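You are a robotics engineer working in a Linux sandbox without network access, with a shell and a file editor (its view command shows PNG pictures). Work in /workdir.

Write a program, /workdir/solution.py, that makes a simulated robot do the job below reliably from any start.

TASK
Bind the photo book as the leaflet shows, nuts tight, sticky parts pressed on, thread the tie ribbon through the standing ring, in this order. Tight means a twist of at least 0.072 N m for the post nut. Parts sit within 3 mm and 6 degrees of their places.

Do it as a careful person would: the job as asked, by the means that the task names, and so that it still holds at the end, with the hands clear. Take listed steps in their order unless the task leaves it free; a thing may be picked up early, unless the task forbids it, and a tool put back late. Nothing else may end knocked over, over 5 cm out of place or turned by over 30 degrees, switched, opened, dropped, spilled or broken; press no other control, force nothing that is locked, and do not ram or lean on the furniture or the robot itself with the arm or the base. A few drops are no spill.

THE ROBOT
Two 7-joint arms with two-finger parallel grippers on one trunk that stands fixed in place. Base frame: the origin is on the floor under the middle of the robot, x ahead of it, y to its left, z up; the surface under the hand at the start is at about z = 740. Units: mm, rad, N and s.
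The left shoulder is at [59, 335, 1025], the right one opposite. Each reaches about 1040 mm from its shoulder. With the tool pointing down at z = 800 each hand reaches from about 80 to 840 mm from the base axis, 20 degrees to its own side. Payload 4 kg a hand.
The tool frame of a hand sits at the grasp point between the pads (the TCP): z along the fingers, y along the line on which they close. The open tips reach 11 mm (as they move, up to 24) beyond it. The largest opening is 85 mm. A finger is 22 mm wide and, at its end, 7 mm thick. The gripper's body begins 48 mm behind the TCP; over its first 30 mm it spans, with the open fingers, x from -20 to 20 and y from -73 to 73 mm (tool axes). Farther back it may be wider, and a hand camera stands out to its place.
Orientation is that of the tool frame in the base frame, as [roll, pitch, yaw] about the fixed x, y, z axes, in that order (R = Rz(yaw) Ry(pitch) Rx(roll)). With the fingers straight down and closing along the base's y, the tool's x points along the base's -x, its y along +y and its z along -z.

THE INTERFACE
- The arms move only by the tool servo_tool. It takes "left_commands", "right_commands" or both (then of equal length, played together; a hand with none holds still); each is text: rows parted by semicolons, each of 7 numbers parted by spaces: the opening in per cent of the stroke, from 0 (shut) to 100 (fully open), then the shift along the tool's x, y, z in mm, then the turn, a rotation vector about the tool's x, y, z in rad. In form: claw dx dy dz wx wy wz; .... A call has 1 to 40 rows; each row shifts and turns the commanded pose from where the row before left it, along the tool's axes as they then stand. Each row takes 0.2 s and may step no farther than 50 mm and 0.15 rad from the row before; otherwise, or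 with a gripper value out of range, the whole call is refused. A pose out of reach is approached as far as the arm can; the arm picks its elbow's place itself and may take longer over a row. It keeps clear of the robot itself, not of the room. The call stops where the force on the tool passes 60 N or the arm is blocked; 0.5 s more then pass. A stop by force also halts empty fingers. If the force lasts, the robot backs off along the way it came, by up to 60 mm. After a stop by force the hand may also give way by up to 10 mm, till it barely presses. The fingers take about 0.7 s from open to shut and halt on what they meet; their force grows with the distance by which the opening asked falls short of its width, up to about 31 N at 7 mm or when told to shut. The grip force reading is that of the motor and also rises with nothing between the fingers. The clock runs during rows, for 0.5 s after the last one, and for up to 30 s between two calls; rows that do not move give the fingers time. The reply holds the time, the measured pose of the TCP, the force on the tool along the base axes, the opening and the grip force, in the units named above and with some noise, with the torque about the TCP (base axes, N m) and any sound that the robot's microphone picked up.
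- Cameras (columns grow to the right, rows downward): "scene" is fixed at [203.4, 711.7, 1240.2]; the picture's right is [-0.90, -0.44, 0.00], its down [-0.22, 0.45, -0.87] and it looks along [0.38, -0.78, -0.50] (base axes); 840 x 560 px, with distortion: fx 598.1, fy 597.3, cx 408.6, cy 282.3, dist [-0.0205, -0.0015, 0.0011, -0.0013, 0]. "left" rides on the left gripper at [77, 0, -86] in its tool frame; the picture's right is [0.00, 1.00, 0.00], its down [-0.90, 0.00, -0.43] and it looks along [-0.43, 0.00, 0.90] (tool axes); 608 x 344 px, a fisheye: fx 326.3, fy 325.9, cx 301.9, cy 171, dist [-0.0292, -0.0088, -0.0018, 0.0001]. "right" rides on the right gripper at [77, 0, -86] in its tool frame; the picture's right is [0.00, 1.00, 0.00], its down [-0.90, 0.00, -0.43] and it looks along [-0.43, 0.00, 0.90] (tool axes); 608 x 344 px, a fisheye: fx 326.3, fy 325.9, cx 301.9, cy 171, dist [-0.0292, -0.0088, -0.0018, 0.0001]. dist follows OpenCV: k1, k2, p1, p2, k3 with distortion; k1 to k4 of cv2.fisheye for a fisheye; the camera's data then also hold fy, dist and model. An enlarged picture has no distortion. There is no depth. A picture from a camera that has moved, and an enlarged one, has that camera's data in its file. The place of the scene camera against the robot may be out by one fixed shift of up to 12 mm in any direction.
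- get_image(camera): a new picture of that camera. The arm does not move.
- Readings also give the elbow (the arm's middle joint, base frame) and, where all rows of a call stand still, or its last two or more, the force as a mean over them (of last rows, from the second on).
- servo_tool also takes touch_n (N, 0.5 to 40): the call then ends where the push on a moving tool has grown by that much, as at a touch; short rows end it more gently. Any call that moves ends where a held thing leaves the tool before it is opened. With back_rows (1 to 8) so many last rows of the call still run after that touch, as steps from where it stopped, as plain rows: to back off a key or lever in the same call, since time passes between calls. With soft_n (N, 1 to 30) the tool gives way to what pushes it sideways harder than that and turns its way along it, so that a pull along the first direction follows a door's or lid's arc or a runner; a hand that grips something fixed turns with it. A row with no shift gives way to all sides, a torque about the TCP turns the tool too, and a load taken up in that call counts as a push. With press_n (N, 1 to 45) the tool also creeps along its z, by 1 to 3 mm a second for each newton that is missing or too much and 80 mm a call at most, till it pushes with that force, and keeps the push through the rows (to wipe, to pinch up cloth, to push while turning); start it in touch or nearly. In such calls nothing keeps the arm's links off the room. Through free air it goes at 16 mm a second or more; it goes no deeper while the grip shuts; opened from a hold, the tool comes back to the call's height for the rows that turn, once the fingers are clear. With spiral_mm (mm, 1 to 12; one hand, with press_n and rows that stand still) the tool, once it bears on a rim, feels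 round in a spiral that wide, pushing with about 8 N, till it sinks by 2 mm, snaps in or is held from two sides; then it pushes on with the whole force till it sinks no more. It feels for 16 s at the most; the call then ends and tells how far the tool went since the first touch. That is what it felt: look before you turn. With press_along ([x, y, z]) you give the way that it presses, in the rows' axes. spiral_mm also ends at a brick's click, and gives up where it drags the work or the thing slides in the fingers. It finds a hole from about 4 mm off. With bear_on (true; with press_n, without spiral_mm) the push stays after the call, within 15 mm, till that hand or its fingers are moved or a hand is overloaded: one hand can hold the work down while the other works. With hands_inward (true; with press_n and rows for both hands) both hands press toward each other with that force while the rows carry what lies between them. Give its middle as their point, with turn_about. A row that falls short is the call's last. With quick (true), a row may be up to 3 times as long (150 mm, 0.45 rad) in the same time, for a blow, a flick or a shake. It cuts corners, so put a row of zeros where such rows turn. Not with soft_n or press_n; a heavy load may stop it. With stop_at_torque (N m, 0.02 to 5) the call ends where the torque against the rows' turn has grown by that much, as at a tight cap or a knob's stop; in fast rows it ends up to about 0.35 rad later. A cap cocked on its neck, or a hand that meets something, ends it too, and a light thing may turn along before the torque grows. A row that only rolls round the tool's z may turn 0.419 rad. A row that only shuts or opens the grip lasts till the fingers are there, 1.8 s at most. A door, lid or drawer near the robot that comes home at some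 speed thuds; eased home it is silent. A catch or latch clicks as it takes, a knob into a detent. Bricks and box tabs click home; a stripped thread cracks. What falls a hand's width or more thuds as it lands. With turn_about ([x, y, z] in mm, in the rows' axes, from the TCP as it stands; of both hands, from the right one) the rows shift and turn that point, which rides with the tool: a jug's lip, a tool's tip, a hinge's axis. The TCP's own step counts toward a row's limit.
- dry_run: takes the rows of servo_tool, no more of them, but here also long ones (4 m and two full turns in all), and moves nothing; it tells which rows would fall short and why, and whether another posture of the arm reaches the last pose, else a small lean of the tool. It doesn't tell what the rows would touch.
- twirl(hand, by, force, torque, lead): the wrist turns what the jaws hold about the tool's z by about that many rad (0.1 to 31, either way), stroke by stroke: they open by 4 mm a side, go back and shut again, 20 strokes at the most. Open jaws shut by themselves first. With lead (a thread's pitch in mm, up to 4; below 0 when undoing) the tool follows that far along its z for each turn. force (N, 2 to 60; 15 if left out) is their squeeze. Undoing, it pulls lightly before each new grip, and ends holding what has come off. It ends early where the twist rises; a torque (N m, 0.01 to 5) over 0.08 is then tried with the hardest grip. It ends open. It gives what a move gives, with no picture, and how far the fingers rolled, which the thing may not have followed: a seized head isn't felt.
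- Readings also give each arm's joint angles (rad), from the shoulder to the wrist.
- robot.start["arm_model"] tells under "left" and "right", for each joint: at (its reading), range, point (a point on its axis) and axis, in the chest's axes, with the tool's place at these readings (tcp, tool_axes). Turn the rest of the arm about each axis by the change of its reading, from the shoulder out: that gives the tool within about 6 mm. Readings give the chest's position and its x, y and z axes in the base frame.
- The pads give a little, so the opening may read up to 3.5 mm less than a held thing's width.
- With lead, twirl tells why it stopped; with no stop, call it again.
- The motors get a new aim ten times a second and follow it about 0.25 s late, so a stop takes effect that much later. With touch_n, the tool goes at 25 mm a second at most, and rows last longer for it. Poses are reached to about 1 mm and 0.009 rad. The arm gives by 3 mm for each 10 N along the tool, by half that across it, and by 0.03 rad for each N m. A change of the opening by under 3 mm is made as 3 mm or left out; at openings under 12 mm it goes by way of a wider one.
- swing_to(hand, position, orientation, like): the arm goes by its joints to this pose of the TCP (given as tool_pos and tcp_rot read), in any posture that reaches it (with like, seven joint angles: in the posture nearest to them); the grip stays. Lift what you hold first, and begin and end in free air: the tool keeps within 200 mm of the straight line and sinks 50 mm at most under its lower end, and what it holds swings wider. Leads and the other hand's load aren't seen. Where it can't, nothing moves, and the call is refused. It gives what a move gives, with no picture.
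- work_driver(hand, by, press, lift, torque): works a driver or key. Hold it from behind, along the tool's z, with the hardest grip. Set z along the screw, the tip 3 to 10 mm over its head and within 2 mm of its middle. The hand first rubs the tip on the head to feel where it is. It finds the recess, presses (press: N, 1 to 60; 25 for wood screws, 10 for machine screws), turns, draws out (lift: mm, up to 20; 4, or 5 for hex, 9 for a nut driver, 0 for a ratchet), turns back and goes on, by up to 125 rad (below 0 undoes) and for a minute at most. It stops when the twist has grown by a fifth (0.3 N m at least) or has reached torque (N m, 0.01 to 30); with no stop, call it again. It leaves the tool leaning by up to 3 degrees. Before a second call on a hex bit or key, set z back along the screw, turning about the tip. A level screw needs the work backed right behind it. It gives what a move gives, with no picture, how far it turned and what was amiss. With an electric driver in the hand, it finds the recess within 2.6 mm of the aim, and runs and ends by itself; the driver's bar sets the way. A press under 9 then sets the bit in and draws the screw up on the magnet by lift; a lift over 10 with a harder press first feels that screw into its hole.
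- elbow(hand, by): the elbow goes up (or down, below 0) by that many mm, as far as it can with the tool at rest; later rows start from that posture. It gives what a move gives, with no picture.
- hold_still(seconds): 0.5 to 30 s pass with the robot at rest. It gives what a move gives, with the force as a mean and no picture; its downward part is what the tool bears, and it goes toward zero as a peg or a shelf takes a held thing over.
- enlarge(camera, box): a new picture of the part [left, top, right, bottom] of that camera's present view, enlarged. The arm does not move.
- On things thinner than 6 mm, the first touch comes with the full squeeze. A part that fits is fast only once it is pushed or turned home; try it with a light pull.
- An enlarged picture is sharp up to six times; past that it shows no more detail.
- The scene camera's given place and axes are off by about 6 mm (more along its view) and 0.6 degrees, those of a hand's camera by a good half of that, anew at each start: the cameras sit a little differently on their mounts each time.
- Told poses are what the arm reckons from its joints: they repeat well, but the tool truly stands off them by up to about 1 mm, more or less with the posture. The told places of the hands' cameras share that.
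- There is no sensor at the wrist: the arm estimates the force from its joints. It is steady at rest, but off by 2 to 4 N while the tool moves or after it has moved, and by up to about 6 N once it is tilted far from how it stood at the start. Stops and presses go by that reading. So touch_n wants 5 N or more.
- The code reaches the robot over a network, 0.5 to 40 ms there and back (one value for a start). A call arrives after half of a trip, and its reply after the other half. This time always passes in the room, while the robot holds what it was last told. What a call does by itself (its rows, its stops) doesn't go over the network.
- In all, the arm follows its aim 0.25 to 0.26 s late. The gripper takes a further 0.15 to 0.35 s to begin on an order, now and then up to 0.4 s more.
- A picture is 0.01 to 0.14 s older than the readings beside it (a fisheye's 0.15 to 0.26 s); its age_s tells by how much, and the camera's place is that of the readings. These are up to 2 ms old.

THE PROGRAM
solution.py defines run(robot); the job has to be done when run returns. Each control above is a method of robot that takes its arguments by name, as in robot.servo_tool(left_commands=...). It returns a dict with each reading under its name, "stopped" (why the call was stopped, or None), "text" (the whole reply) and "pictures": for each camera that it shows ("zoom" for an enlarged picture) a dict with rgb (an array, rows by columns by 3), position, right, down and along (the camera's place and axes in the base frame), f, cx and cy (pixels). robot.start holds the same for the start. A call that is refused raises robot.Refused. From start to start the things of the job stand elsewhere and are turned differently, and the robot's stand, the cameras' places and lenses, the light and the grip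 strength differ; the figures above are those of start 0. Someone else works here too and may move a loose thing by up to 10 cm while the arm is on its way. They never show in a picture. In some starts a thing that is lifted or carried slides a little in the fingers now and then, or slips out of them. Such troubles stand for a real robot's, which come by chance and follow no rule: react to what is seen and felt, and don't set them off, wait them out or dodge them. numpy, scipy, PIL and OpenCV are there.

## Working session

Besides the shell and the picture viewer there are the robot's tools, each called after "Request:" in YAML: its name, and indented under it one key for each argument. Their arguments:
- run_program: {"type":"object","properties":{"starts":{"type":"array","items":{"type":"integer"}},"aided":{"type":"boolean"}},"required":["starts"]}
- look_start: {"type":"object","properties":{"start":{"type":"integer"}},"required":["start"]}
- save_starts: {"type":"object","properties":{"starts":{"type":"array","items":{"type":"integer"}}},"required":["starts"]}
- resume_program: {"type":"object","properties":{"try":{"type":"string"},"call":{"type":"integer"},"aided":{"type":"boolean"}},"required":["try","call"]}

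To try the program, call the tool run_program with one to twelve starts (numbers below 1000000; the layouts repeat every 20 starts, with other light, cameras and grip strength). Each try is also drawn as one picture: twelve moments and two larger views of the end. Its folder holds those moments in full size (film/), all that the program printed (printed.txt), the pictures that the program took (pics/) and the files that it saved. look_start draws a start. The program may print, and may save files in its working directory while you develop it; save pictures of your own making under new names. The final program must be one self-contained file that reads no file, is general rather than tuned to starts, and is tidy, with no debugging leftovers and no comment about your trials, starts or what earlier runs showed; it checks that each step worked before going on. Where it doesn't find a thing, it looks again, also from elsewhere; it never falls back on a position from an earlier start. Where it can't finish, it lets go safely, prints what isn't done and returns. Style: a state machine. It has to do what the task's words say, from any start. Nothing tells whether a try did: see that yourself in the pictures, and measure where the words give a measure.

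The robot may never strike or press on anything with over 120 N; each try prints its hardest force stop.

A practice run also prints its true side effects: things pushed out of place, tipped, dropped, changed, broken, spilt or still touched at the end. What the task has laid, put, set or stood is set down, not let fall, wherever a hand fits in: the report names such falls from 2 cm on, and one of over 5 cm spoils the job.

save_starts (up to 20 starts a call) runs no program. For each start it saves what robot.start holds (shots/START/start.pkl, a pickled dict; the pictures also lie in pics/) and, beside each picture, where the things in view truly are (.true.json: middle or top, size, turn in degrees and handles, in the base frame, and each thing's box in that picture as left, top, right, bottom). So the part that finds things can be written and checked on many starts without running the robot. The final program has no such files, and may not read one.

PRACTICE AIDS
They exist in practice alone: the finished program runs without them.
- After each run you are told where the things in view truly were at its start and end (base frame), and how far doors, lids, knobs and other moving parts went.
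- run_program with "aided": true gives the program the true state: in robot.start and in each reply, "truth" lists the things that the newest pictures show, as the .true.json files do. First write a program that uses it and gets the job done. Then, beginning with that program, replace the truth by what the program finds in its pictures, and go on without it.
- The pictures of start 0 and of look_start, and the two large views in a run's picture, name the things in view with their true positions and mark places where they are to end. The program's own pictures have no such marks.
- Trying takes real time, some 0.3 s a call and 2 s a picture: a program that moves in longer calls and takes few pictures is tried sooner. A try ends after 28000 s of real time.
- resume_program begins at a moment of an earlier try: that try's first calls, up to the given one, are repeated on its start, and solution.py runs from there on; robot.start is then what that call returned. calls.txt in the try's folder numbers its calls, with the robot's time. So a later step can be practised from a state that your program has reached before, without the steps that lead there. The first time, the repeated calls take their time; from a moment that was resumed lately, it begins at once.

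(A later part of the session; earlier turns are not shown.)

View /workdir/tmp/b.png

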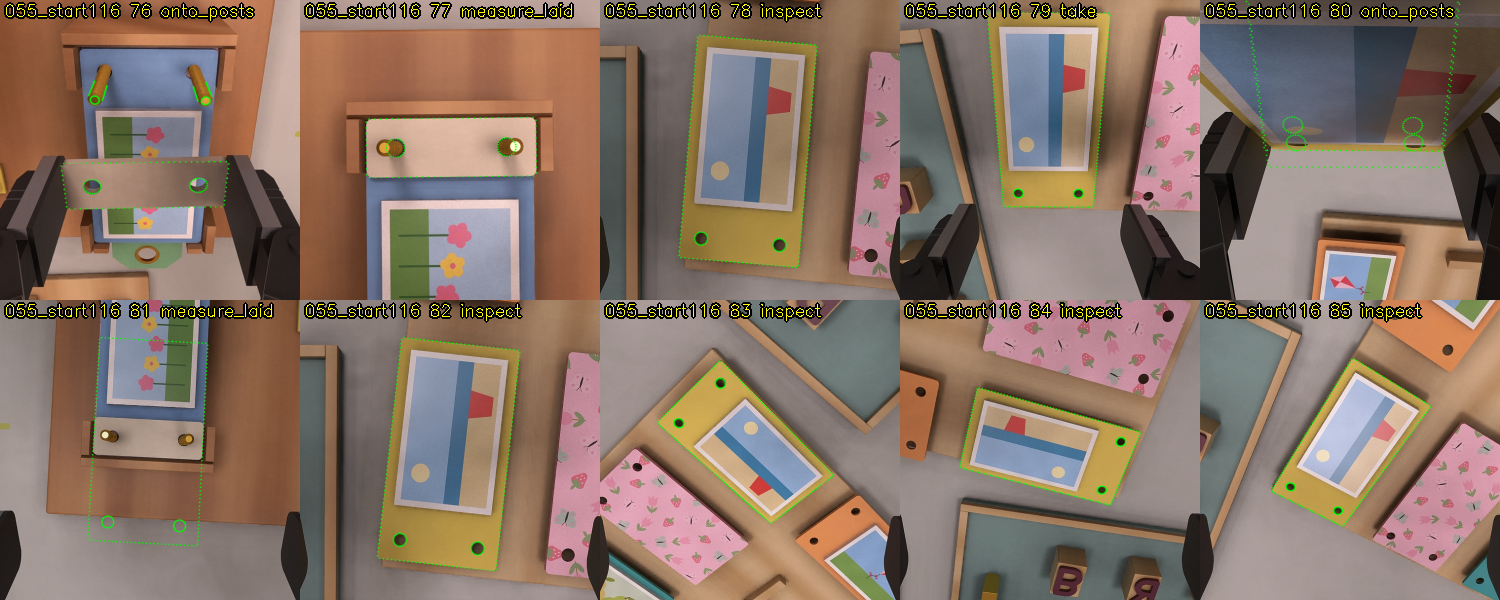

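```bash
cd /workdir; grep -n "def outline_misses" -B14 -A40 src/c_measure.py; grep -n "def solid" -A14 src/c_measure.py
```

```text
250-    probes = np.r_[edges[:, :3] - slack * edges[:, 3:6], edges[:, :3] + slack * edges[:, 3:6]]
251-    points = probes @ poses[:, :3, :3].transpose(0, 2, 1) + poses[:, None, :3, 3]
252-    inside, outside = np.split(view.sample(points, cv2.GaussianBlur(mask, (0, 0), 2)), 2, 1)
253-    scores = (inside - outside).mean(1)
254-    return poses[scores.argmax()], scores.max()
255-
256-
257-def distance_outside(view, tint):
258-    """For each pixel, how many mm it lies outside the things of a tint."""
259-    inside = ndimage.binary_fill_holes(solid(view, tint, 3.5, 3.2) > 0.5).astype(np.uint8)
260-    pixels = cv2.distanceTransform(1 - inside, cv2.DIST_L2, 5) - cv2.distanceTransform(inside, cv2.DIST_L2, 5)
261-    return cv2.GaussianBlur(np.clip(pixels, -999, 999), (0, 0), 1) * (np.linalg.norm(view.middle - view.eye) / view.focus)
262-
263-
264:def outline_misses(view, distances, corners, poses):
265-    """For poses of a convex body, how far points along its outline lie outside a silhouette."""
266-    pixels = view.project(corners @ poses[:, :3, :3].transpose(0, 2, 1) + poses[:, None, :3, 3])
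267-    hull = np.take_along_axis(pixels, (pixels @ around(24)[:, :2].T).argmax(1)[..., None], 1)
268-    hull = np.concatenate([hull, hull[:, :1]], 1)
269-    ends = np.cumsum(np.linalg.norm(np.diff(hull, axis=1), axis=2) + 1e-6, 1)
270-    marks = ends[:, -1:] * (np.arange(40) + 0.5) / 40
271-    side = (marks[..., None] > ends[:, None]).sum(2)[..., None]
272-    start, end = np.take_along_axis(hull, side, 1), np.take_along_axis(hull, side + 1, 1)
273-    points = end - unit(end - start + 1e-9) * (np.take_along_axis(ends, side[..., 0], 1) - marks)[..., None]
274-    return ndimage.map_coordinates(distances, points.T[::-1], float, 1, "nearest").T
275-
276-
277-def fit_body(views, tint, corners, guesses, tries=8):
278-    """The pose at which a convex body's outlines lie on the silhouettes, and the share of them that does."""
279-    maps = [distance_outside(view, tint) for view in views]
280-
281-    def misses(poses):
282-        return np.concatenate([outline_misses(view, distances, corners, poses) for view, distances in zip(views, maps)], 1)
283-
284-    def costs(poses, scale):
285-        return np.log1p((misses(poses) / scale) ** 2).mean(1)
286-
287-    steps = np.array([0.2, 0.2, 0.2, 0.02, 0.02, 0.02])
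288-    probes = np.array([nudge(sign * step) for sign in (1, -1) for step in np.diag(steps)])
289-    poses = np.array(guesses)[np.argsort(costs(np.array(guesses), 1.5))[:tries]]
290-    for scale in (2, 2, 1.5, 1, 1, 0.7, 0.5, 0.4, 0.3, 0.3):
291-        for pose in poses:
292-            ahead, behind = np.split(misses(pose @ probes), 2)
293-            move, _ = robust_solve((ahead - behind).T / 2, -(ahead + behind).mean(0) / 2, scale, 0.01)
294-            pose[:] = pose @ nudge(np.clip(move, -12, 12) * steps)
295-    pose = poses[costs(poses, 0.3).argmin()]
296-    return pose, np.mean(abs(misses(pose[None])) < 0.6)
297-
298-
299-
300-def brinks(views, middle, half, heights):
301-    """Points around a place at which all views show the same edge: the brinks of the things there."""
302-    pictures = [np.log(cv2.GaussianBlur(view.rgb, (0, 0), 1.2) + 20) for view in views]
303-    ground, likeness = grid_on(level(*middle[:2], 0), half, 0.5), []
304-
24:def solid(view, tint, gaps, lines=0.0):
25-    """The mask of a tint with narrow gaps closed and thin lines left out; both widths are in mm."""
26-    pixels_per_mm = view.focus / np.linalg.norm(view.middle - view.eye)
27-    closed = cv2.morphologyEx(view.mask(tint), cv2.MORPH_CLOSE, disc(gaps * pixels_per_mm))
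28-    return cv2.morphologyEx(closed, cv2.MORPH_OPEN, disc(lines * pixels_per_mm))
29-
30-
31-def patches(view, mask, z, least, most=math.inf):
32-    """The connected parts of a mask whose area lies between two bounds, as one point per square mm."""
33-    points = grid_on(level(*view.middle[:2], z), 1.2 * view.radius, 1.0)
34-    count, labels, sizes, _ = cv2.connectedComponentsWithStats((view.sample(points, mask) > 0.5).astype(np.uint8))
35-    return [points[labels == k] for k in range(1, count) if least <= sizes[k, cv2.CC_STAT_AREA] <= most]
36-
37-
38-def peaks(strength, offsets, favour=1.0):
```

```bash
cd /workdir; ls runs/055_start116 runs/055_start116/film; grep -n "" runs/055_start116/calls.txt | sed -n '484,512p' | cut -c1-260; cat runs/055_start116/printed.txt | head; python dev/vm.py 055_start116 4 380 77 80 81 87 88 94 -2 -1
```

```text
runs/055_start116:
calls.txt
film
film.png
log.pkl
out.txt
pics
printed.txt
snaps.pkl
solution.py

runs/055_start116/film:
00_0s.png
01_47s.png
02_85s.png
03_136s.png
04_198s.png
05_286s.png
06_471s.png
07_654s.png
08_853s.png
09_1007s.png
10_1181s.png
11_1364s.png
484:484 889.7 s enlarge
485:485 890.7 s servo_tool
486:486 893.8 s swing_to
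487:487 894.9 s servo_tool
488:488 897.5 s servo_tool
489:489 898.5 s servo_tool
490:490 898.5 s enlarge
491:491 899.9 s servo_tool
492:492 902.0 s servo_tool
493:493 903.0 s servo_tool
494:494 903.0 s enlarge
495:495 906.2 s servo_tool
496:496 907.9 s servo_tool
497:497 908.6 s servo_tool
498:498 910.3 s servo_tool
499:499 915.6 s servo_tool
500:500 916.6 s servo_tool
501:501 916.6 s enlarge
502:502 918.4 s servo_tool
503:503 924.1 s servo_tool
504:504 925.0 s servo_tool
505:505 926.4 s servo_tool
506:506 928.9 s servo_tool
507:507 930.0 s servo_tool
508:508 930.7 s servo_tool
509:509 932.4 s servo_tool
510:510 933.8 s servo_tool
511:511 936.5 s servo_tool
512:512 937.5 s servo_tool
```

View /workdir/tmp/a.png

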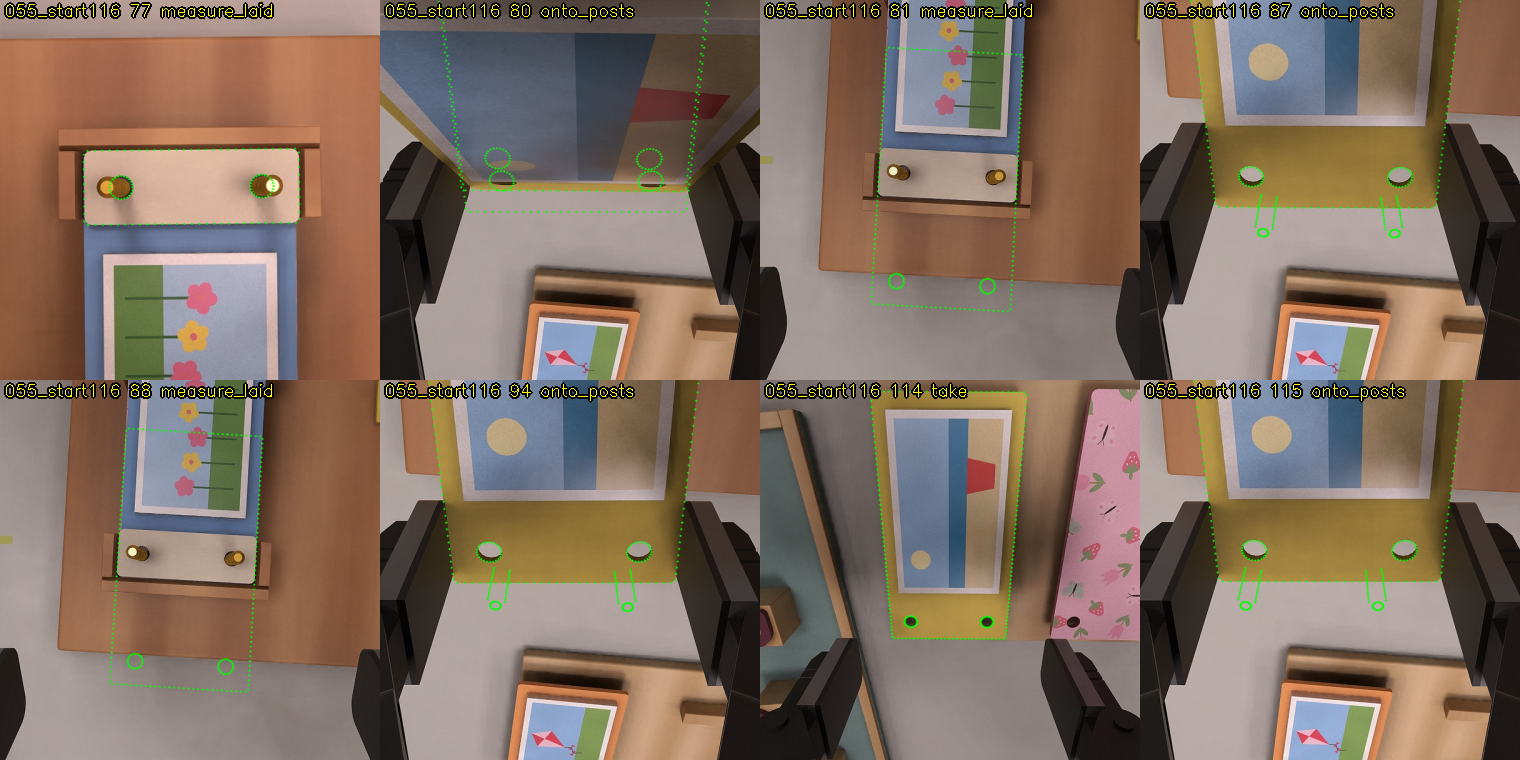

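```bash
cd /workdir; awk '/^== 2 /,/^== 3 /' runs/055_start115/out.txt | cut -c1-230; python dev/vm.py 055_start115 4 380 14:21 60; grep -l "PEEL back" runs/*/out.txt; ls dev
```

```text
== 2 PARK_COVER call 66 t 99.2 pic 14 laid 0 fail 0 00:26:34
    body [15, 16, 17] measure_cover/inspect 0.79 [ 527.5 -362.2  753.7] rpy [-6.5 -5.  46.2] tilt 8 0.2s
    fit [15, 16, 17] measure_cover/inspect 0.76 [ 527.5 -362.4  753.8] rpy [-4.8 -5.7 46. ] | moved [-0.1 -0.2  0.1] rpy [ 1.7 -0.7 -0.3]
    hind [15, 16, 17] best 0 [0.9] 13.1s
    PEEL back cover [0.69 0.72 0.  ]
    fit [18] confirm/take 0.95 [ 527.3 -362.7  753.8] rpy [   4.8    5.7 -134. ] | moved [0.3 0.  0. ] rpy [ 0.  0. -0.]
    jaws right t 152.7 00:27:19 [ 553.1 -332.   796.1] F [0.2, -0.6, -0.4] w 42.3 g 23.8
    STOP play/go/lower/set_down touch [526.5, 86.3, 792.6] [-0.3, -0.1, 1.1]
    jaws right t 172.2 00:27:36 [526.4  85.9 792.7] F [-0.5, 0.4, -1.1] w 52.4 g 0.0
    fit [19] measure_laid/in_place 0.97 [526.9  40.8 754.2] rpy [  0.1   0.2 -91.1] | moved [-0.3 -0.1  2.2] rpy [0.1 0.2 0.3]
    off [0.7 0.9 2.2] rpy [ 0.1  0.2 -1.1]
== 3 PARK_RING call 106 t 178.1 pic 20 laid 0 fail 0 00:27:40
runs/054_start95/out.txt
runs/055_start110/out.txt
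runs/055_start115/out.txt
cal0.py
cam.py
data.py
e1.py
e2.py
e3.py
e4.py
e5.py
g.py
h.py
lib.py
mounts.py
pv.py
pw.py
sum.sh
view.py
vl.py
vm.py
x0.py
x1.py
x10.py
x2.py
x3.py
x4.py
x5.py
x6.py
x7.py
x8.py
x9.py
xlib.py
```

View /workdir/tmp/a.png

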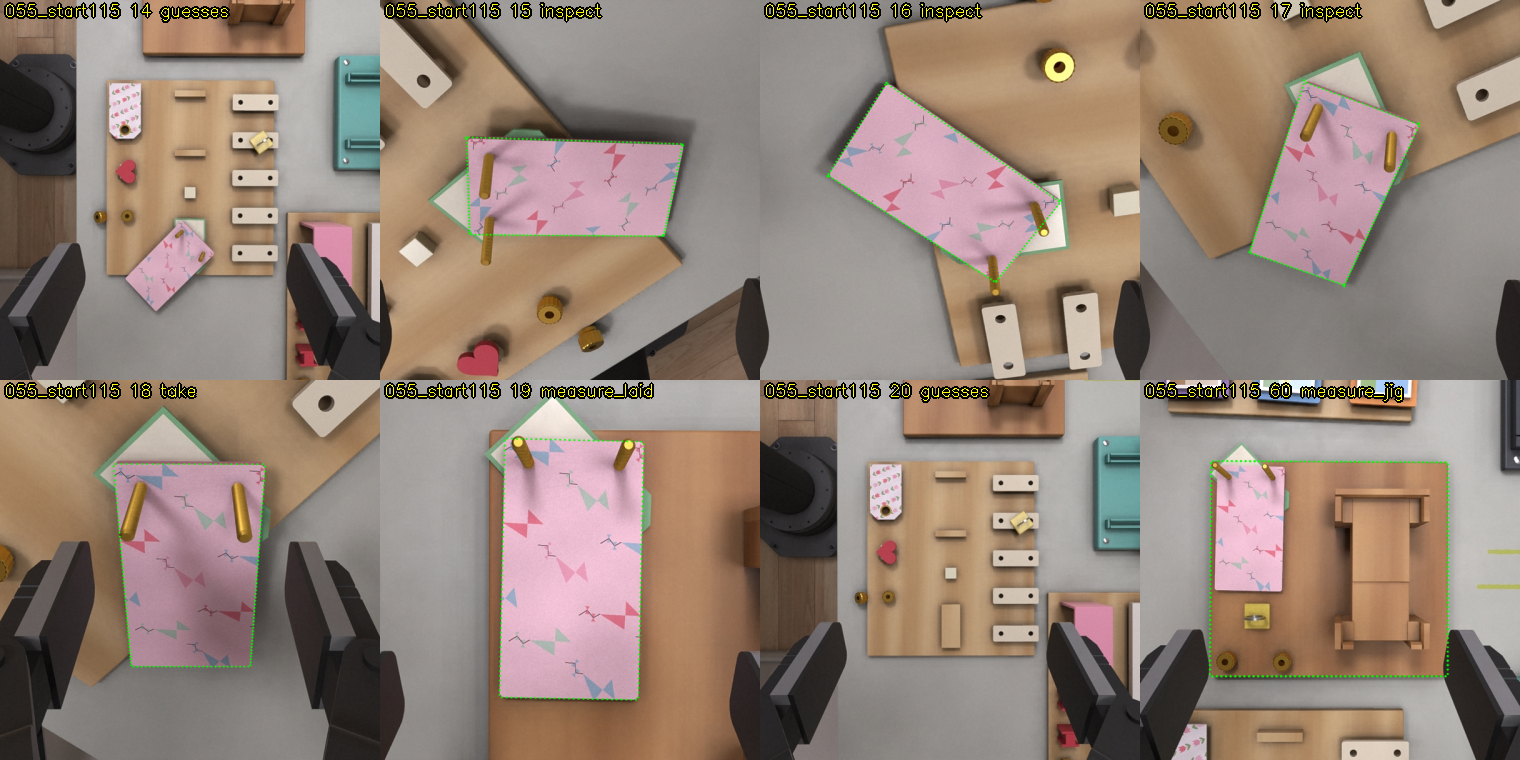

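```bash
cd /workdir; ls -la dev/x[6-9].py runs | tail -50; cat dev/x9.py; cat dev/x8.py; cat dev/xlib.py
```

```text
drwxr-xr-x   4 agent agent 4096 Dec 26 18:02 050_start34
drwxr-xr-x   4 agent agent 4096 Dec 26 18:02 050_start6
drwxr-xr-x   4 agent agent 4096 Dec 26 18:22 051_start0
drwxr-xr-x   4 agent agent 4096 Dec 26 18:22 051_start1
drwxr-xr-x   4 agent agent 4096 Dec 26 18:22 051_start12
drwxr-xr-x   4 agent agent 4096 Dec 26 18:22 051_start14
drwxr-xr-x   4 agent agent 4096 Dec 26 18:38 051_start15
drwxr-xr-x   4 agent agent 4096 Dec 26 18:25 051_start17
drwxr-xr-x   4 agent agent 4096 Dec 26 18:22 051_start18
drwxr-xr-x   4 agent agent 4096 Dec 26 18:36 051_start2
drwxr-xr-x   4 agent agent 4096 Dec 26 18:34 051_start3
drwxr-xr-x   4 agent agent 4096 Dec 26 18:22 051_start5
drwxr-xr-x   4 agent agent 4096 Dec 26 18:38 051_start8
drwxr-xr-x   4 agent agent 4096 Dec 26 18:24 051_start9
drwxr-xr-x   4 agent agent 4096 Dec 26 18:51 053_start15
drwxr-xr-x   4 agent agent 4096 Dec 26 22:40 053_start20
drwxr-xr-x   4 agent agent 4096 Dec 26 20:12 053_start22
drwxr-xr-x   4 agent agent 4096 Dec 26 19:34 053_start25
drwxr-xr-x   4 agent agent 4096 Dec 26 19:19 053_start28
drwxr-xr-x   4 agent agent 4096 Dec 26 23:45 053_start29
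drwxr-xr-x   4 agent agent 4096 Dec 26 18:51 053_start35
drwxr-xr-x   4 agent agent 4096 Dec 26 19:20 053_start37
drwxr-xr-x   4 agent agent 4096 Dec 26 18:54 053_start52
drwxr-xr-x   4 agent agent 4096 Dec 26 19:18 053_start54
drwxr-xr-x   4 agent agent 4096 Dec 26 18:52 053_start55
drwxr-xr-x   4 agent agent 4096 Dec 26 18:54 053_start75
drwxr-xr-x   4 agent agent 4096 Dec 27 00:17 054_start31
drwxr-xr-x   4 agent agent 4096 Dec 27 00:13 054_start33
drwxr-xr-x   4 agent agent 4096 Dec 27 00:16 054_start40
drwxr-xr-x   4 agent agent 4096 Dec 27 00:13 054_start42
drwxr-xr-x   4 agent agent 4096 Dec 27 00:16 054_start45
drwxr-xr-x   4 agent agent 4096 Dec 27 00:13 054_start46
drwxr-xr-x   4 agent agent 4096 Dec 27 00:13 054_start48
drwxr-xr-x   4 agent agent 4096 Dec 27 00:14 054_start49
drwxr-xr-x   4 agent agent 4096 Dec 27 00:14 054_start57
drwxr-xr-x   4 agent agent 4096 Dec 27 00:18 054_start72
drwxr-xr-x   4 agent agent 4096 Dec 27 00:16 054_start74
drwxr-xr-x   4 agent agent 4096 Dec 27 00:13 054_start95
drwxr-xr-x   4 agent agent 4096 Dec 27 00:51 055_start101
drwxr-xr-x   4 agent agent 4096 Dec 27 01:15 055_start103
drwxr-xr-x   4 agent agent 4096 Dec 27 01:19 055_start106
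drwxr-xr-x   4 agent agent 4096 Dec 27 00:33 055_start108
drwxr-xr-x   4 agent agent 4096 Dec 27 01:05 055_start110
drwxr-xr-x   4 agent agent 4096 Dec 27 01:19 055_start111
drwxr-xr-x   4 agent agent 4096 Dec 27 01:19 055_start112
drwxr-xr-x   4 agent agent 4096 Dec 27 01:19 055_start114
drwxr-xr-x   4 agent agent 4096 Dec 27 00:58 055_start115
drwxr-xr-x   4 agent agent 4096 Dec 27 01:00 055_start116
drwxr-xr-x   4 agent agent 4096 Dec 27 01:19 055_start117
drwxr-xr-x   4 agent agent 4096 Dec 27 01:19 055_start118
# peel experiments on layout 15; other starts do the whole job
VARIANT = [None]
_run = run
def run(robot):
    VARIANT[0] = KEYS.get(round(robot.start["pictures"]["scene"]["f"], 1))
    return _run(robot)
def _lift(hand, part, pose):
    v = VARIANT[0]
    way = -pose[:3, 0] * (1, 1, 0) if part is BACK_COVER else np.array([-1.0, 0, 0])
    way = unit(way); pivot = apply(pose, (-54, 0, 0)) if part is BACK_COVER else place(pose) + 15 * way
    axis, start = np.cross(UP, way), hand.pose
    up, angle = {15: (0.7, 35), 35: (6, 45), 55: (2.5, 20), 75: (0, 0)}[v]
    hand.look(part.middle(pose), part.radius + 25, "gripped")
    if angle:
        hand.go(raised(start, up), pace=2)
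        ok = hand.go(*[raised(swung(start, pivot, axis * math.radians(a)), up) for a in np.linspace(0, angle, 15)[1:]], pace=3, touch_n=8)
        state(hand, "tilted %s" % ok); hand.look(part.middle(pose), part.radius + 25, "tilted")
        hand.go(raised(hand.pose, 35), pace=5); hand.wait(); hand.look(part.middle(pose) + 35 * UP, part.radius + 25, "lifted")
        hand.go(raised(start, 45), pace=10)
    else:
        hand.go(*[raised(swung(start, place(pose), UP * math.radians(a)), 0) for a in (5, -5, 0)], pace=3)
        hand.play(hand.rows([raised(start, 45)], 150), quick=True); hand.forget_aim()
    hand.wait(); hand.look(part.middle(pose) + 45 * UP, part.radius + 25, "level")
_take = Hand.take
def _take2(self, sighting, grip):
    if VARIANT[0] is None: return _take(self, sighting, grip)
    move = self.move
    def _m(*t, pace=40.0):
        if pace == 8 and self.part is not None: return _lift(self, self.part, self.pose @ self.hold)
        return move(*t, pace=pace)
    self.move = _m
    try: _take(self, sighting, grip)
    finally: del self.move
Hand.take = _take2
_nut = Job.park_nut
def _park_nut(self):
    if VARIANT[0] is None: return _nut(self)
    self.right.watch(self.board(self.right), 150, 300, -QUARTER); return State.DONE
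Job.park_nut = _park_nut
KEYS = {482.5: 15, 539.3: 35, 544.0: 55, 482.6: 75}
# pinch experiment 2
def _cal(self):
    import random
    giver = self.nearer_hand(apply(self.jig, (34, 0, 0))); other = self.left if giver is self.right else self.right
    self.rest(other)
    P = apply(self.jig, (0, 120, TABLE - JIG_HEIGHT))
    giver.grey = table_grey([giver.watch(P, 100, 250, giver.sign * math.pi)]); other.grey = giver.grey
    trials = [(l, f, o) for l in (0, 12) for f in (8, 30) for o in (0, 0.5, 1.0)]
    random.Random(int(self.jig[0, 3] * 1000)).shuffle(trials)
    other.opening = 0; other.travel(other.viewpoint(P + (-10, 0, 35), 330, -other.sign * math.radians(60), math.radians(32)))
    for n, (lean, force, opening) in enumerate(trials):
        try:
            view = giver.watch(P, 85, 220, giver.sign * math.pi)
            ends, stretches = ribbon_grips(view, self.jig, 23)
            loc = lambda e: inverse(self.jig) @ e
            ok = lambda e: abs(wrap(heading(loc(e)) + QUARTER)) < 0.6 and abs(loc(e)[0, 3]) < 50 and 95 < loc(e)[1, 3] < 165
            ends = sorted(filter(ok, ends), key=lambda e: e[1, 3])
            kind = "E" if ends else "S"
            ends = ends or sorted(filter(ok, stretches), key=lambda e: abs(loc(e)[1, 3] - 125))[:1]
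            if not ends: print("no ends"); break
            end = ends[n % len(ends)]
            target = end @ corner_at((0, 0, 0), math.radians(lean))
            target = shift(*(0.11 * force * unit((giver.chain.shoulder - place(target)) * (1, 1, 0)))) @ target
            if giver.chain.reach(raised(target, 30)) > UTMOST_REACH: print("reach", lean); continue
            giver.opening = 15
            giver.travel(raised(target, 20)); giver.approach(target, (10, 6))
            giver.lower(raised(target, -8), 5); state(giver, "touch")
            giver.wait(4, press_n=force); state(giver, "pressed")
            giver.opening = opening
            giver.wait(8, press_n=force); state(giver, "shut"); giver.forget_aim()
            giver.go(raised(target, 30), pace=6)
            up = shift(-20, 0, 38) @ target
            giver.go(up, pace=8); giver.wait(20); state(giver, f"TRIAL L{lean} F{force} O{opening} {kind}")
            other.look(apply(up, (-11, 0, 24)) - (0, 0, 8), 30, f"L{lean} F{force} O{opening} {kind} b")
            giver.go(shift(-12, 0, 16) @ target, shift(2, 0, 3) @ target, pace=6); giver.release(16)
        except Trouble as t:
            print("TROUBLE", t); giver.jaws(16); giver.go(raised(giver.pose, 30))
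    return State.DONE
Job.calibrate = _cal
import math, time, pickle
import numpy as np
import cv2
from scipy.spatial.transform import Rotation as Rot

DOWN = np.array([[-1.0, 0, 0], [0, 1, 0], [0, 0, -1]])
def rz(a): return Rot.from_rotvec([0, 0, a]).as_matrix()
def down(yaw=0.0, lean=0.0):
    return rz(yaw) @ DOWN @ Rot.from_rotvec([0, lean, 0]).as_matrix()

class X:
    def __init__(s, robot):
        s.r = robot; s.last = robot.start; s.grip = {"left": 100.0, "right": 100.0}; s.log = []
    def pose(s, h):
        return np.array(s.last[h + "_tool_pos"], float), Rot.from_euler("xyz", s.last[h + "_tcp_rot"]).as_matrix()
    def call(s, name, **k):
        t = time.time()
        r = getattr(s.r, name)(**k)
        if "left_tool_pos" in r: s.last = r
        s.dt = time.time() - t
        return r
    def rows(s, h, p, R, step=40.0, turn=0.14):
        p0, R0 = s.pose(h)
        if R is None: R = R0
        w = Rot.from_matrix(R0.T @ R).as_rotvec(); d = np.array(p, float) - p0
        n = max(1, int(math.ceil(max(np.linalg.norm(d) / step, np.linalg.norm(w) / turn))))
        out = []; Rc = R0
        for i in range(n):
            out.append([s.grip[h], *(Rc.T @ d / n), *(w / n)])
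            Rc = Rc @ Rot.from_rotvec(w / n).as_matrix()
        return out
    def send(s, h, rows, **k):
        for i in range(0, len(rows), 40):
            r = s.call("servo_tool", **{h + "_commands": ";".join(" ".join("%.4f" % v for v in q) for q in rows[i:i + 40])}, **k)
            if r["stopped"]: break
        return r
    def move(s, h, p, R=None, step=40.0, v=True, **k):
        r = s.send(h, s.rows(h, p, R, step), **k)
        if v: print("move", h, np.round(p, 1), "->", s.pose(h)[0], "F", r[h + "_force"], "w", r[h + "_gripper_width"], r["stopped"], "t", r["time_s"], "dt %.1f" % s.dt)
        return r
    def jaw(s, h, mm, n=1):
        s.grip[h] = float(np.clip(mm / 85 * 100, 0, 100))
        r = s.send(h, [[s.grip[h], 0, 0, 0, 0, 0, 0]] * n)
        print("jaw", h, mm, "->", r[h + "_gripper_width"], r[h + "_gripper_force"], "F", r[h + "_force"], r["stopped"])
        return r
    def pic(s, cam, box=None, tag=""):
        r = s.call("get_image", camera=cam) if box is None else s.call("enlarge", camera=cam, box=[int(b) for b in box])
        p = dict(r["pictures"][cam if box is None else "zoom"])
        p["tag"] = tag; p["cam"] = cam; p["box"] = box
        if cam != "scene": p["pose"] = s.pose(cam); p["width"] = s.last[cam + "_gripper_width"]
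        p["truth"] = r.get("truth")
        s.log.append(p)
        return p
    def save(s): pickle.dump(s.log, open("log.pkl", "wb"))
    def aim(s, h, target, dist, yaw=0.0, elev=math.pi / 2):
        """put the hand camera at dist from target, looking down by elev along the heading yaw"""
        R = down(yaw, math.atan2(0.43, 0.9) - (math.pi / 2 - elev))
        along = R @ np.array([-0.43, 0, 0.9]); along /= np.linalg.norm(along)
        return s.move(h, np.array(target) - dist * along - R @ np.array([77, 0, -86.0]), R)
def box_for(p, P, half):
    d = np.array(P) - p["position"]; x, y, z = d @ p["right"], d @ p["down"], d @ p["along"]
    r = math.hypot(x, y) + 1e-9; t = math.atan2(r, z)
    u, v = 304 + 326 * t * x / r, 172 + 326 * t * y / r
    h = 326 * half / np.linalg.norm(d)
    return [max(0, u - h), max(0, v - h), min(608, u + h), min(344, v + h)]
def cam_of(x, h):
    p, R = x.pose(h)
    return dict(position=p + R @ [77, 0, -86], right=R @ [0, 1, 0], down=R @ [-0.9026, 0, -0.4305], along=R @ [-0.4305, 0, 0.9026])
def still(x, h): x.send(h, [[x.grip[h], 0, 0, 0, 0, 0, 0]] * 2)
def look(x, h, P, half, tag):
    return x.pic(h, box_for(cam_of(x, h), P, half), tag)
```

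```bash
cd /workdir; python dev/vm.py 053_start15,053_start35,053_start55 5 300 19:24; for s in 15 35 55; do awk '/^== 2 /,/^== 3 /' runs/053_start$s/out.txt | cut -c1-200; done; awk '/^== 2 /,/^== 3 /' runs/054_start95/out.txt | cut -c1-200
```

```text
== 2 PARK_COVER call 66 t 99.8 pic 14 laid 0 fail 0 18:48:25
    body [15, 16, 17] measure_cover/inspect 0.93 [ 525.3 -362.9  753.5] rpy [   6.2    4.8 -133.9] tilt 8 0.3s
    fit [15, 16, 17] measure_cover/inspect 0.94 [ 525.1 -362.7  753.9] rpy [   6.6    5.5 -133.9] | moved [-0.1 -0.2  0.4] rpy [ 0.4  0.7 -0.2]
    hind [15, 16, 17] best 0 [0.9] 12.3s
    fit [18] confirm/take 0.98 [ 525.5 -362.5  754. ] rpy [   6.6    5.5 -133.9] | moved [-0.4  0.1 -0. ] rpy [-0. -0.  0.]
    jaws right t 152.8 18:49:14 [ 550.9 -330.4  796.3] F [-0.9, 1.9, 2.3] w 42.7 g 17.9
    tilted True right t 157.2 18:49:20 [ 567.7 -313.5  798.5] F [-0.7, -0.3, 1.2] w 42.7 g 17.5
    STOP play/go/lower/set_down touch [524.4, 84.8, 791.4] [-0.2, 1.1, 1.9]
    jaws right t 174.9 18:49:37 [524.4  84.8 791.4] F [0.1, 1.1, 1.6] w 52.5 g 0.1
    fit [23] measure_laid/in_place 0.95 [524.1  40.3 752.3] rpy [  0.   -0.1 -90.1] | moved [-0.1 -0.2  0.3] rpy [ 0.  -0.1 -0.1]
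    off [-0.1 -0.2  0.3] rpy [ 0.  -0.1 -0.1]
== 3 PARK_RING call 113 t 180.9 pic 24 laid 0 fail 0 18:49:42
== 2 PARK_COVER call 66 t 99.0 pic 14 laid 0 fail 0 18:47:52
    body [15, 16, 17] measure_cover/inspect 0.91 [ 526.5 -362.8  753.6] rpy [-6.3 -4.9 46.2] tilt 8 0.2s
    fit [15, 16, 17] measure_cover/inspect 0.93 [ 526.5 -362.8  753.9] rpy [-5.1 -5.7 46.1] | moved [ 0.1 -0.1  0.3] rpy [ 1.2 -0.7 -0.2]
    hind [15, 16, 17] best 0 [0.8] 6.2s
    fit [18] confirm/take 0.94 [ 526.4 -363.1  753.9] rpy [   5.1    5.7 -133.9] | moved [0.4 0.1 0. ] rpy [ 0. -0. -0.]
    jaws right t 152.0 18:48:37 [ 551.7 -331.8  796.1] F [-1.8, 0.2, 3.3] w 42.5 g 27.8
    tilted True right t 157.1 18:48:43 [ 572.  -310.1  800.4] F [0.2, -2.8, 2.9] w 42.5 g 27.8
    STOP play/go/lower/set_down touch [525.5, 84.5, 791.0] [-0.1, -0.1, 2.7]
    jaws right t 175.0 18:49:00 [525.5  84.5 791. ] F [-0.3, -0.4, 2.1] w 53.2 g 0.0
    fit [23] measure_laid/in_place 0.94 [525.5  39.8 752.7] rpy [  0.    0.1 -90.7] | moved [-0.2 -0.2  0.7] rpy [0.  0.1 0.7]
    off [ 0.8 -0.2  0.7] rpy [ 0.   0.1 -0.7]
== 3 PARK_RING call 113 t 180.9 pic 24 laid 0 fail 0 18:49:04
== 2 PARK_COVER call 66 t 99.8 pic 14 laid 0 fail 0 18:48:26
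    body [15, 16, 17] measure_cover/inspect 0.93 [ 526.3 -363.9  755. ] rpy [-6.1 -4.9 46.5] tilt 8 0.2s
    fit [15, 16, 17] measure_cover/inspect 0.94 [ 526.2 -363.7  755.1] rpy [-6.1 -5.6 46.4] | moved [0.  0.2 0.1] rpy [ 0.  -0.7 -0.2]
    hind [15, 16, 17] best 0 [0.9] 10.6s
    fit [18] confirm/take 0.96 [ 526.9 -363.5  755.2] rpy [   6.1    5.6 -133.6] | moved [-0.7  0.4 -0. ] rpy [-0. -0.  0.]
    jaws right t 154.3 18:49:16 [ 551.6 -332.   797.4] F [0.6, -0.3, 0.7] w 42.5 g 32.6
    tilted True right t 158.9 18:49:21 [ 560.5 -321.2  801.8] F [1.1, 0.0, 1.7] w 42.5 g 32.1
    STOP swing/travel/carry/set_down stopped (right hand): the held thing left the tool; the commanded pose is now the measured one [528.1, 76.6, 898.4] [-1.3, 0.4, -0.6]
    SOUND swing/travel/carry/set_down heard: thud
While laying out the back cover: the back cover has slipped from the fingers.
    jaws right t 172.4 18:49:36 [526.8  81.9 809.8] F [0.7, 1.5, -0.5] w 42.8 g 0.1
== 3 PARK_COVER call 107 t 174.1 pic 23 laid 0 fail 1 18:49:37
== 2 PARK_COVER call 66 t 99.4 pic 14 laid 0 fail 0 00:02:33
    body [15, 16, 17] measure_cover/inspect 0.78 [ 525.8 -363.2  753.6] rpy [-6.3 -5.  46.3] tilt 8 0.2s
    fit [15, 16, 17] measure_cover/inspect 0.90 [ 526.  -363.3  753.9] rpy [-4.7 -5.6 46. ] | moved [ 0.1 -0.2  0.3] rpy [ 1.5 -0.6 -0.3]
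    hind [15, 16, 17] best 0 [0.8] 12.4s
    PEEL back cover [0.69 0.72 0.  ]
    fit [18] confirm/take 0.94 [ 526.  -363.6  753.9] rpy [   4.7    5.6 -134. ] | moved [0.2 0.2 0. ] rpy [ 0. -0.  0.]
    jaws right t 153.4 00:03:25 [ 551.6 -332.9  796.5] F [-1.7, -1.2, 2.9] w 42.5 g 20.4
    STOP play/go/lower/set_down touch [525.6, 83.8, 792.8] [-0.7, -2.1, 3.5]
    jaws right t 172.6 00:03:41 [525.6  83.8 792.8] F [-0.6, -2.0, 2.8] w 52.5 g 0.0
    fit [19] measure_laid/in_place 0.95 [525.8  39.2 754. ] rpy [ -0.   -0.1 -90.3] | moved [-0.3 -0.4  2. ] rpy [-0.  -0.1 -0.3]
    off [0.7 0.6 2. ] rpy [-0.  -0.1 -0.3]
== 3 PARK_RING call 106 t 178.5 pic 20 laid 0 fail 0 00:03:45
```

View /workdir/tmp/a.png

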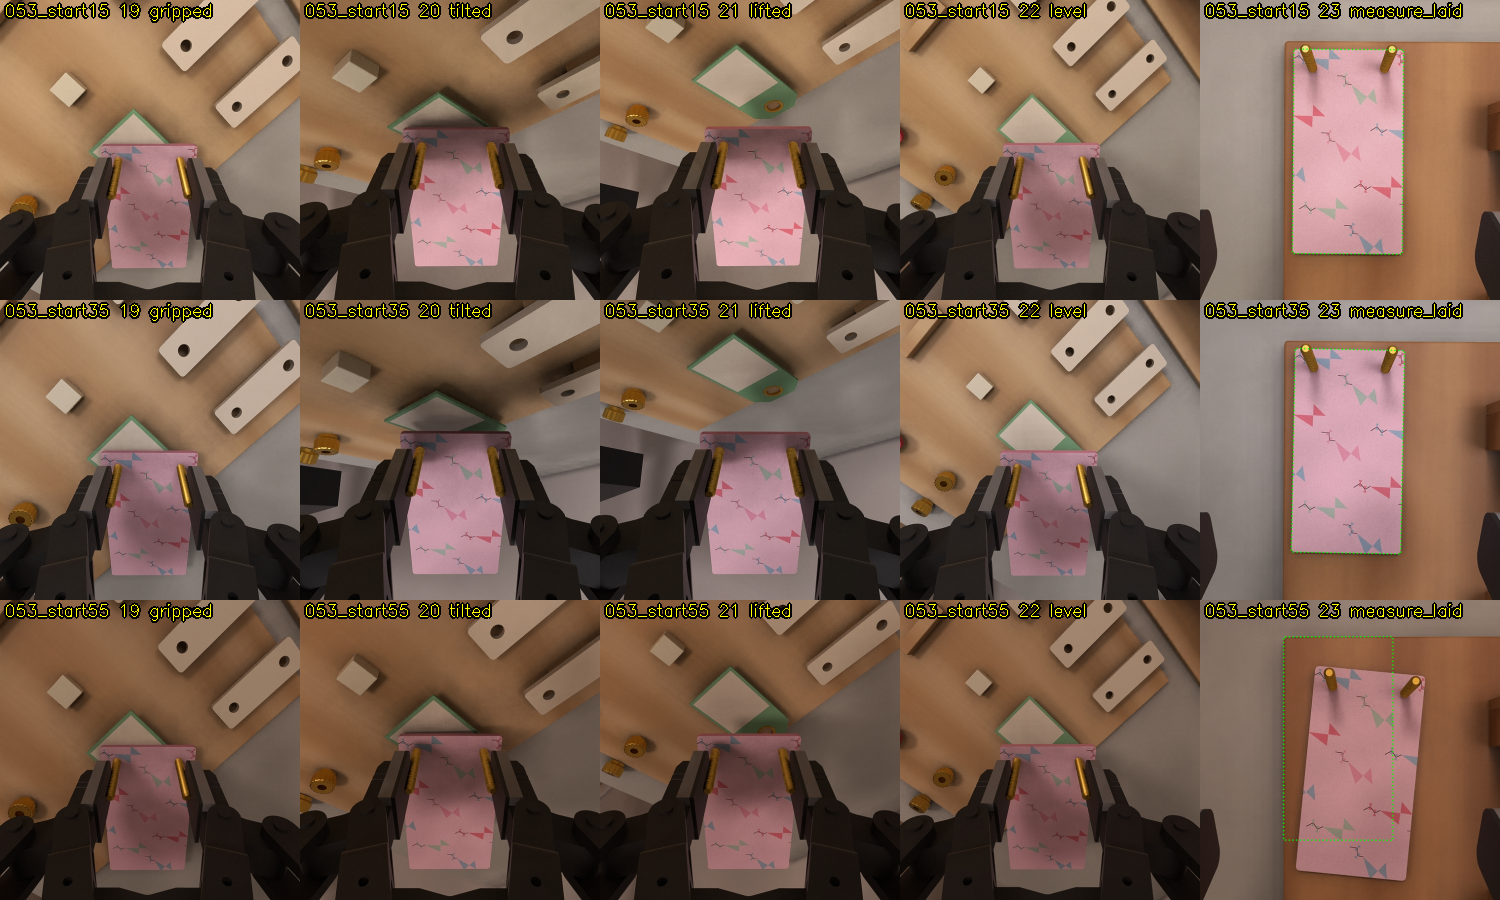

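```bash
cd /workdir; awk '/^== 21 /,/^== 24 /' runs/055_start117/out.txt | cut -c1-200; sed -n '705,731p' runs/055_start117/calls.txt | tr '\n' ';'; awk '/^== 24 /,/^== 26 /' runs/055_start103/out.txt | cut -c1-200; python dev/vm.py 055_start103 3 380 122 123 124; cp tmp/a.png tmp/b.png;  python dev/vm.py 055_start118 3 380 28:34; awk '/^== 4 /,/^== 5 /' runs/055_start118/out.txt | cut -c1-200
```

```text
== 21 SET_NUT call 689 t 1083.8 pic 102 laid 11 fail 0 00:52:41
    jaws left t 1093.3 00:52:58 [555.4 -75.2 778.2] F [-1.0, 1.0, 1.3] w 14.8 g 19.1
    fit [103] regauge/onto_posts 0.96 [701.8  20.9 834.4] rpy [  1.4  -0.7 -90.1] | moved [ 0.3 -0.8 -0.1] rpy [ 0.2 -0.2 -0. ]
    fit [103] regauge/onto_posts 0.96 [701.8  20.9 834.5] rpy [  1.4  -0.7 -90.1] | moved [-0.2 -0.8 -0. ] rpy [ 0.2 -0.2 -0. ]
    fit [103] measure_posts/onto_posts 0.87 [684.1   4.5 790.3] rpy [ -0.   -0.  -90.4] | moved [-0.3 -0.2 -0. ] rpy [ 0.  -0.  -0.1]
    STOP play/go/lower/onto_posts touch [704.3, 48.5, 851.8] [1.2, 0.6, 2.0]
== 22 TIGHTEN_NUT call 705 t 1106.0 pic 104 laid 11 fail 0 00:53:24
    twirl 7.505 [705.2, 48.4, 850.7] [0.2, -0.1, 0.8] [0.1, 0.18, 0.17] 22.8
    twirl 7.505 [703.4, 48.6, 852.1] [1.2, 0.8, -0.8] [0.02, 0.22, 0.04] 22.8
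    twirl 7.505 [703.6, 47.5, 849.0] [0.5, 0.6, 1.7] [-0.12, 0.19, 0.19] 22.8
    twirl 7.505 [703.6, 48.0, 849.9] [1.3, 2.6, -2.1] [-0.36, 0.15, 0.13] 22.8
    twirl 7.505 [704.4, 48.0, 849.7] [0.1, 0.8, 2.1] [-0.05, -0.03, -0.02] 22.8
    STOP tighten_nut the twist at the wrist rose to the torque asked for [703.6, 49.0, 847.6] [-0.7, 1.1, 0.6]
    twirl 0.209 [703.6, 49.0, 847.6] [-0.7, 1.1, 0.6] [-0.12, -0.04, 0.19] 22.8
    fit [104, 105, 106] upright_nut/nut_on_post 0.97 [702.9  48.4 820.9] rpy [ -0.    0.  -90.4] | moved [-0.   0.  -0.5] rpy [-0.  0. -0.]
== 23 SET_NUT call 730 t 1343.4 pic 107 laid 11 fail 0 01:03:07
    jaws left t 1352.2 01:03:22 [602.4 -74.6 778.3] F [-0.4, -0.1, 1.3] w 14.8 g 19.4
    fit [108] regauge/onto_posts 0.92 [664.9  20.1 834.6] rpy [  0.1  -0.1 -90.1] | moved [ 0.3 -0.5 -0. ] rpy [ 0.1 -0.1 -0. ]
    fit [108] regauge/onto_posts 0.92 [664.9  20.  834.6] rpy [  0.1  -0.1 -90.1] | moved [-0.2 -0.5 -0. ] rpy [ 0.1 -0.1 -0. ]
    fit [108] measure_posts/onto_posts 0.91 [683.8   3.9 790.3] rpy [ -0.   -0.  -90.4] | moved [-0.2  0.1  0. ] rpy [-0. -0. -0.]
== 24 TIGHTEN_NUT call 745 t 1364.1 pic 109 laid 11 fail 0 01:03:48
705 1106.0 s servo_tool;706 1139.4 s twirl;707 1140.6 s servo_tool;708 1182.6 s twirl;709 1183.5 s servo_tool;710 1217.8 s twirl;711 1218.7 s servo_tool;712 1260.7 s twirl;713 1261.7 s servo_tool;714 1295.5 s twirl;715 1296.5 s servo_tool;716 1308.8 s twirl;717 1310.5 s servo_tool;718 1312.0 s servo_tool;719 1320.0 s swing_to;720 1321.1 s servo_tool;721 1322.0 s servo_tool;722 1322.0 s enlarge;723 1333.2 s swing_to;724 1334.3 s servo_tool;725 1335.3 s servo_tool;726 1335.3 s enlarge;727 1341.4 s swing_to;728 1342.5 s servo_tool;729 1343.4 s servo_tool;730 1343.5 s enlarge;731 1345.7 s servo_tool;== 24 SQUARE call 785 t 1289.8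 pic 121 laid 11 fail 0 00:57:23
    jaws left t 1300.6 00:58:01 [587.1  33.2 820. ] F [0.4, -1.4, 1.0] w 58.0 g 21.1
    jaws left t 1302.4 00:58:11 [587.1  33.2 820. ] F [0.5, -1.2, 0.9] w 72.4 g 0.0
    fit [121] measure_laid/in_place 0.93 [587.5  57.4 818.1] rpy [  0.1  -0.5 -89.4] | moved [ 0.  -0.4  0.7] rpy [ 0.1 -0.5  0.2]
    off [0.  0.6 0.7] rpy [ 0.1 -0.5  0.2]
== 25 SET_NUT call 800 t 1308.1 pic 122 laid 11 fail 0 00:58:22
While setting the nuts on the posts: the nut has moved.
    jaws left t 1315.0 00:58:32 [456.3 -24.7 813.4] F [-1.0, -1.1, 0.2] w 33.5 g 0.0
== 26 SET_NUT call 807 t 1316.7 pic 123 laid 11 fail 1 00:58:34
== 4 PARK_NUT call 156 t 319.2 pic 28 laid 0 fail 0 00:29:15
    body [29, 30, 31] measure_nut/inspect 0.99 [ 504.9 -402.3  746.9] rpy [  3.8  -5.  124.6] tilt 6 0.4s
    fit [29, 30, 31] upright_nut/measure_nut 0.99 [ 505.6 -402.5  747. ] rpy [0. 0. 0.] | moved [-0.   0.   0.4] rpy [0. 0. 0.]
    hind [29, 30, 31] best 0 [0. 0. 0. 0. 0. 0.] 1.6s
While laying out the nuts: the nut has moved.
    jaws right t 369.9 00:29:45 [ 505.1 -402.6  807.5] F [-0.9, 1.3, -1.4] w 33.6 g 0.0
== 5 PARK_NUT call 182 t 371.7 pic 33 laid 0 fail 1 00:29:46
```

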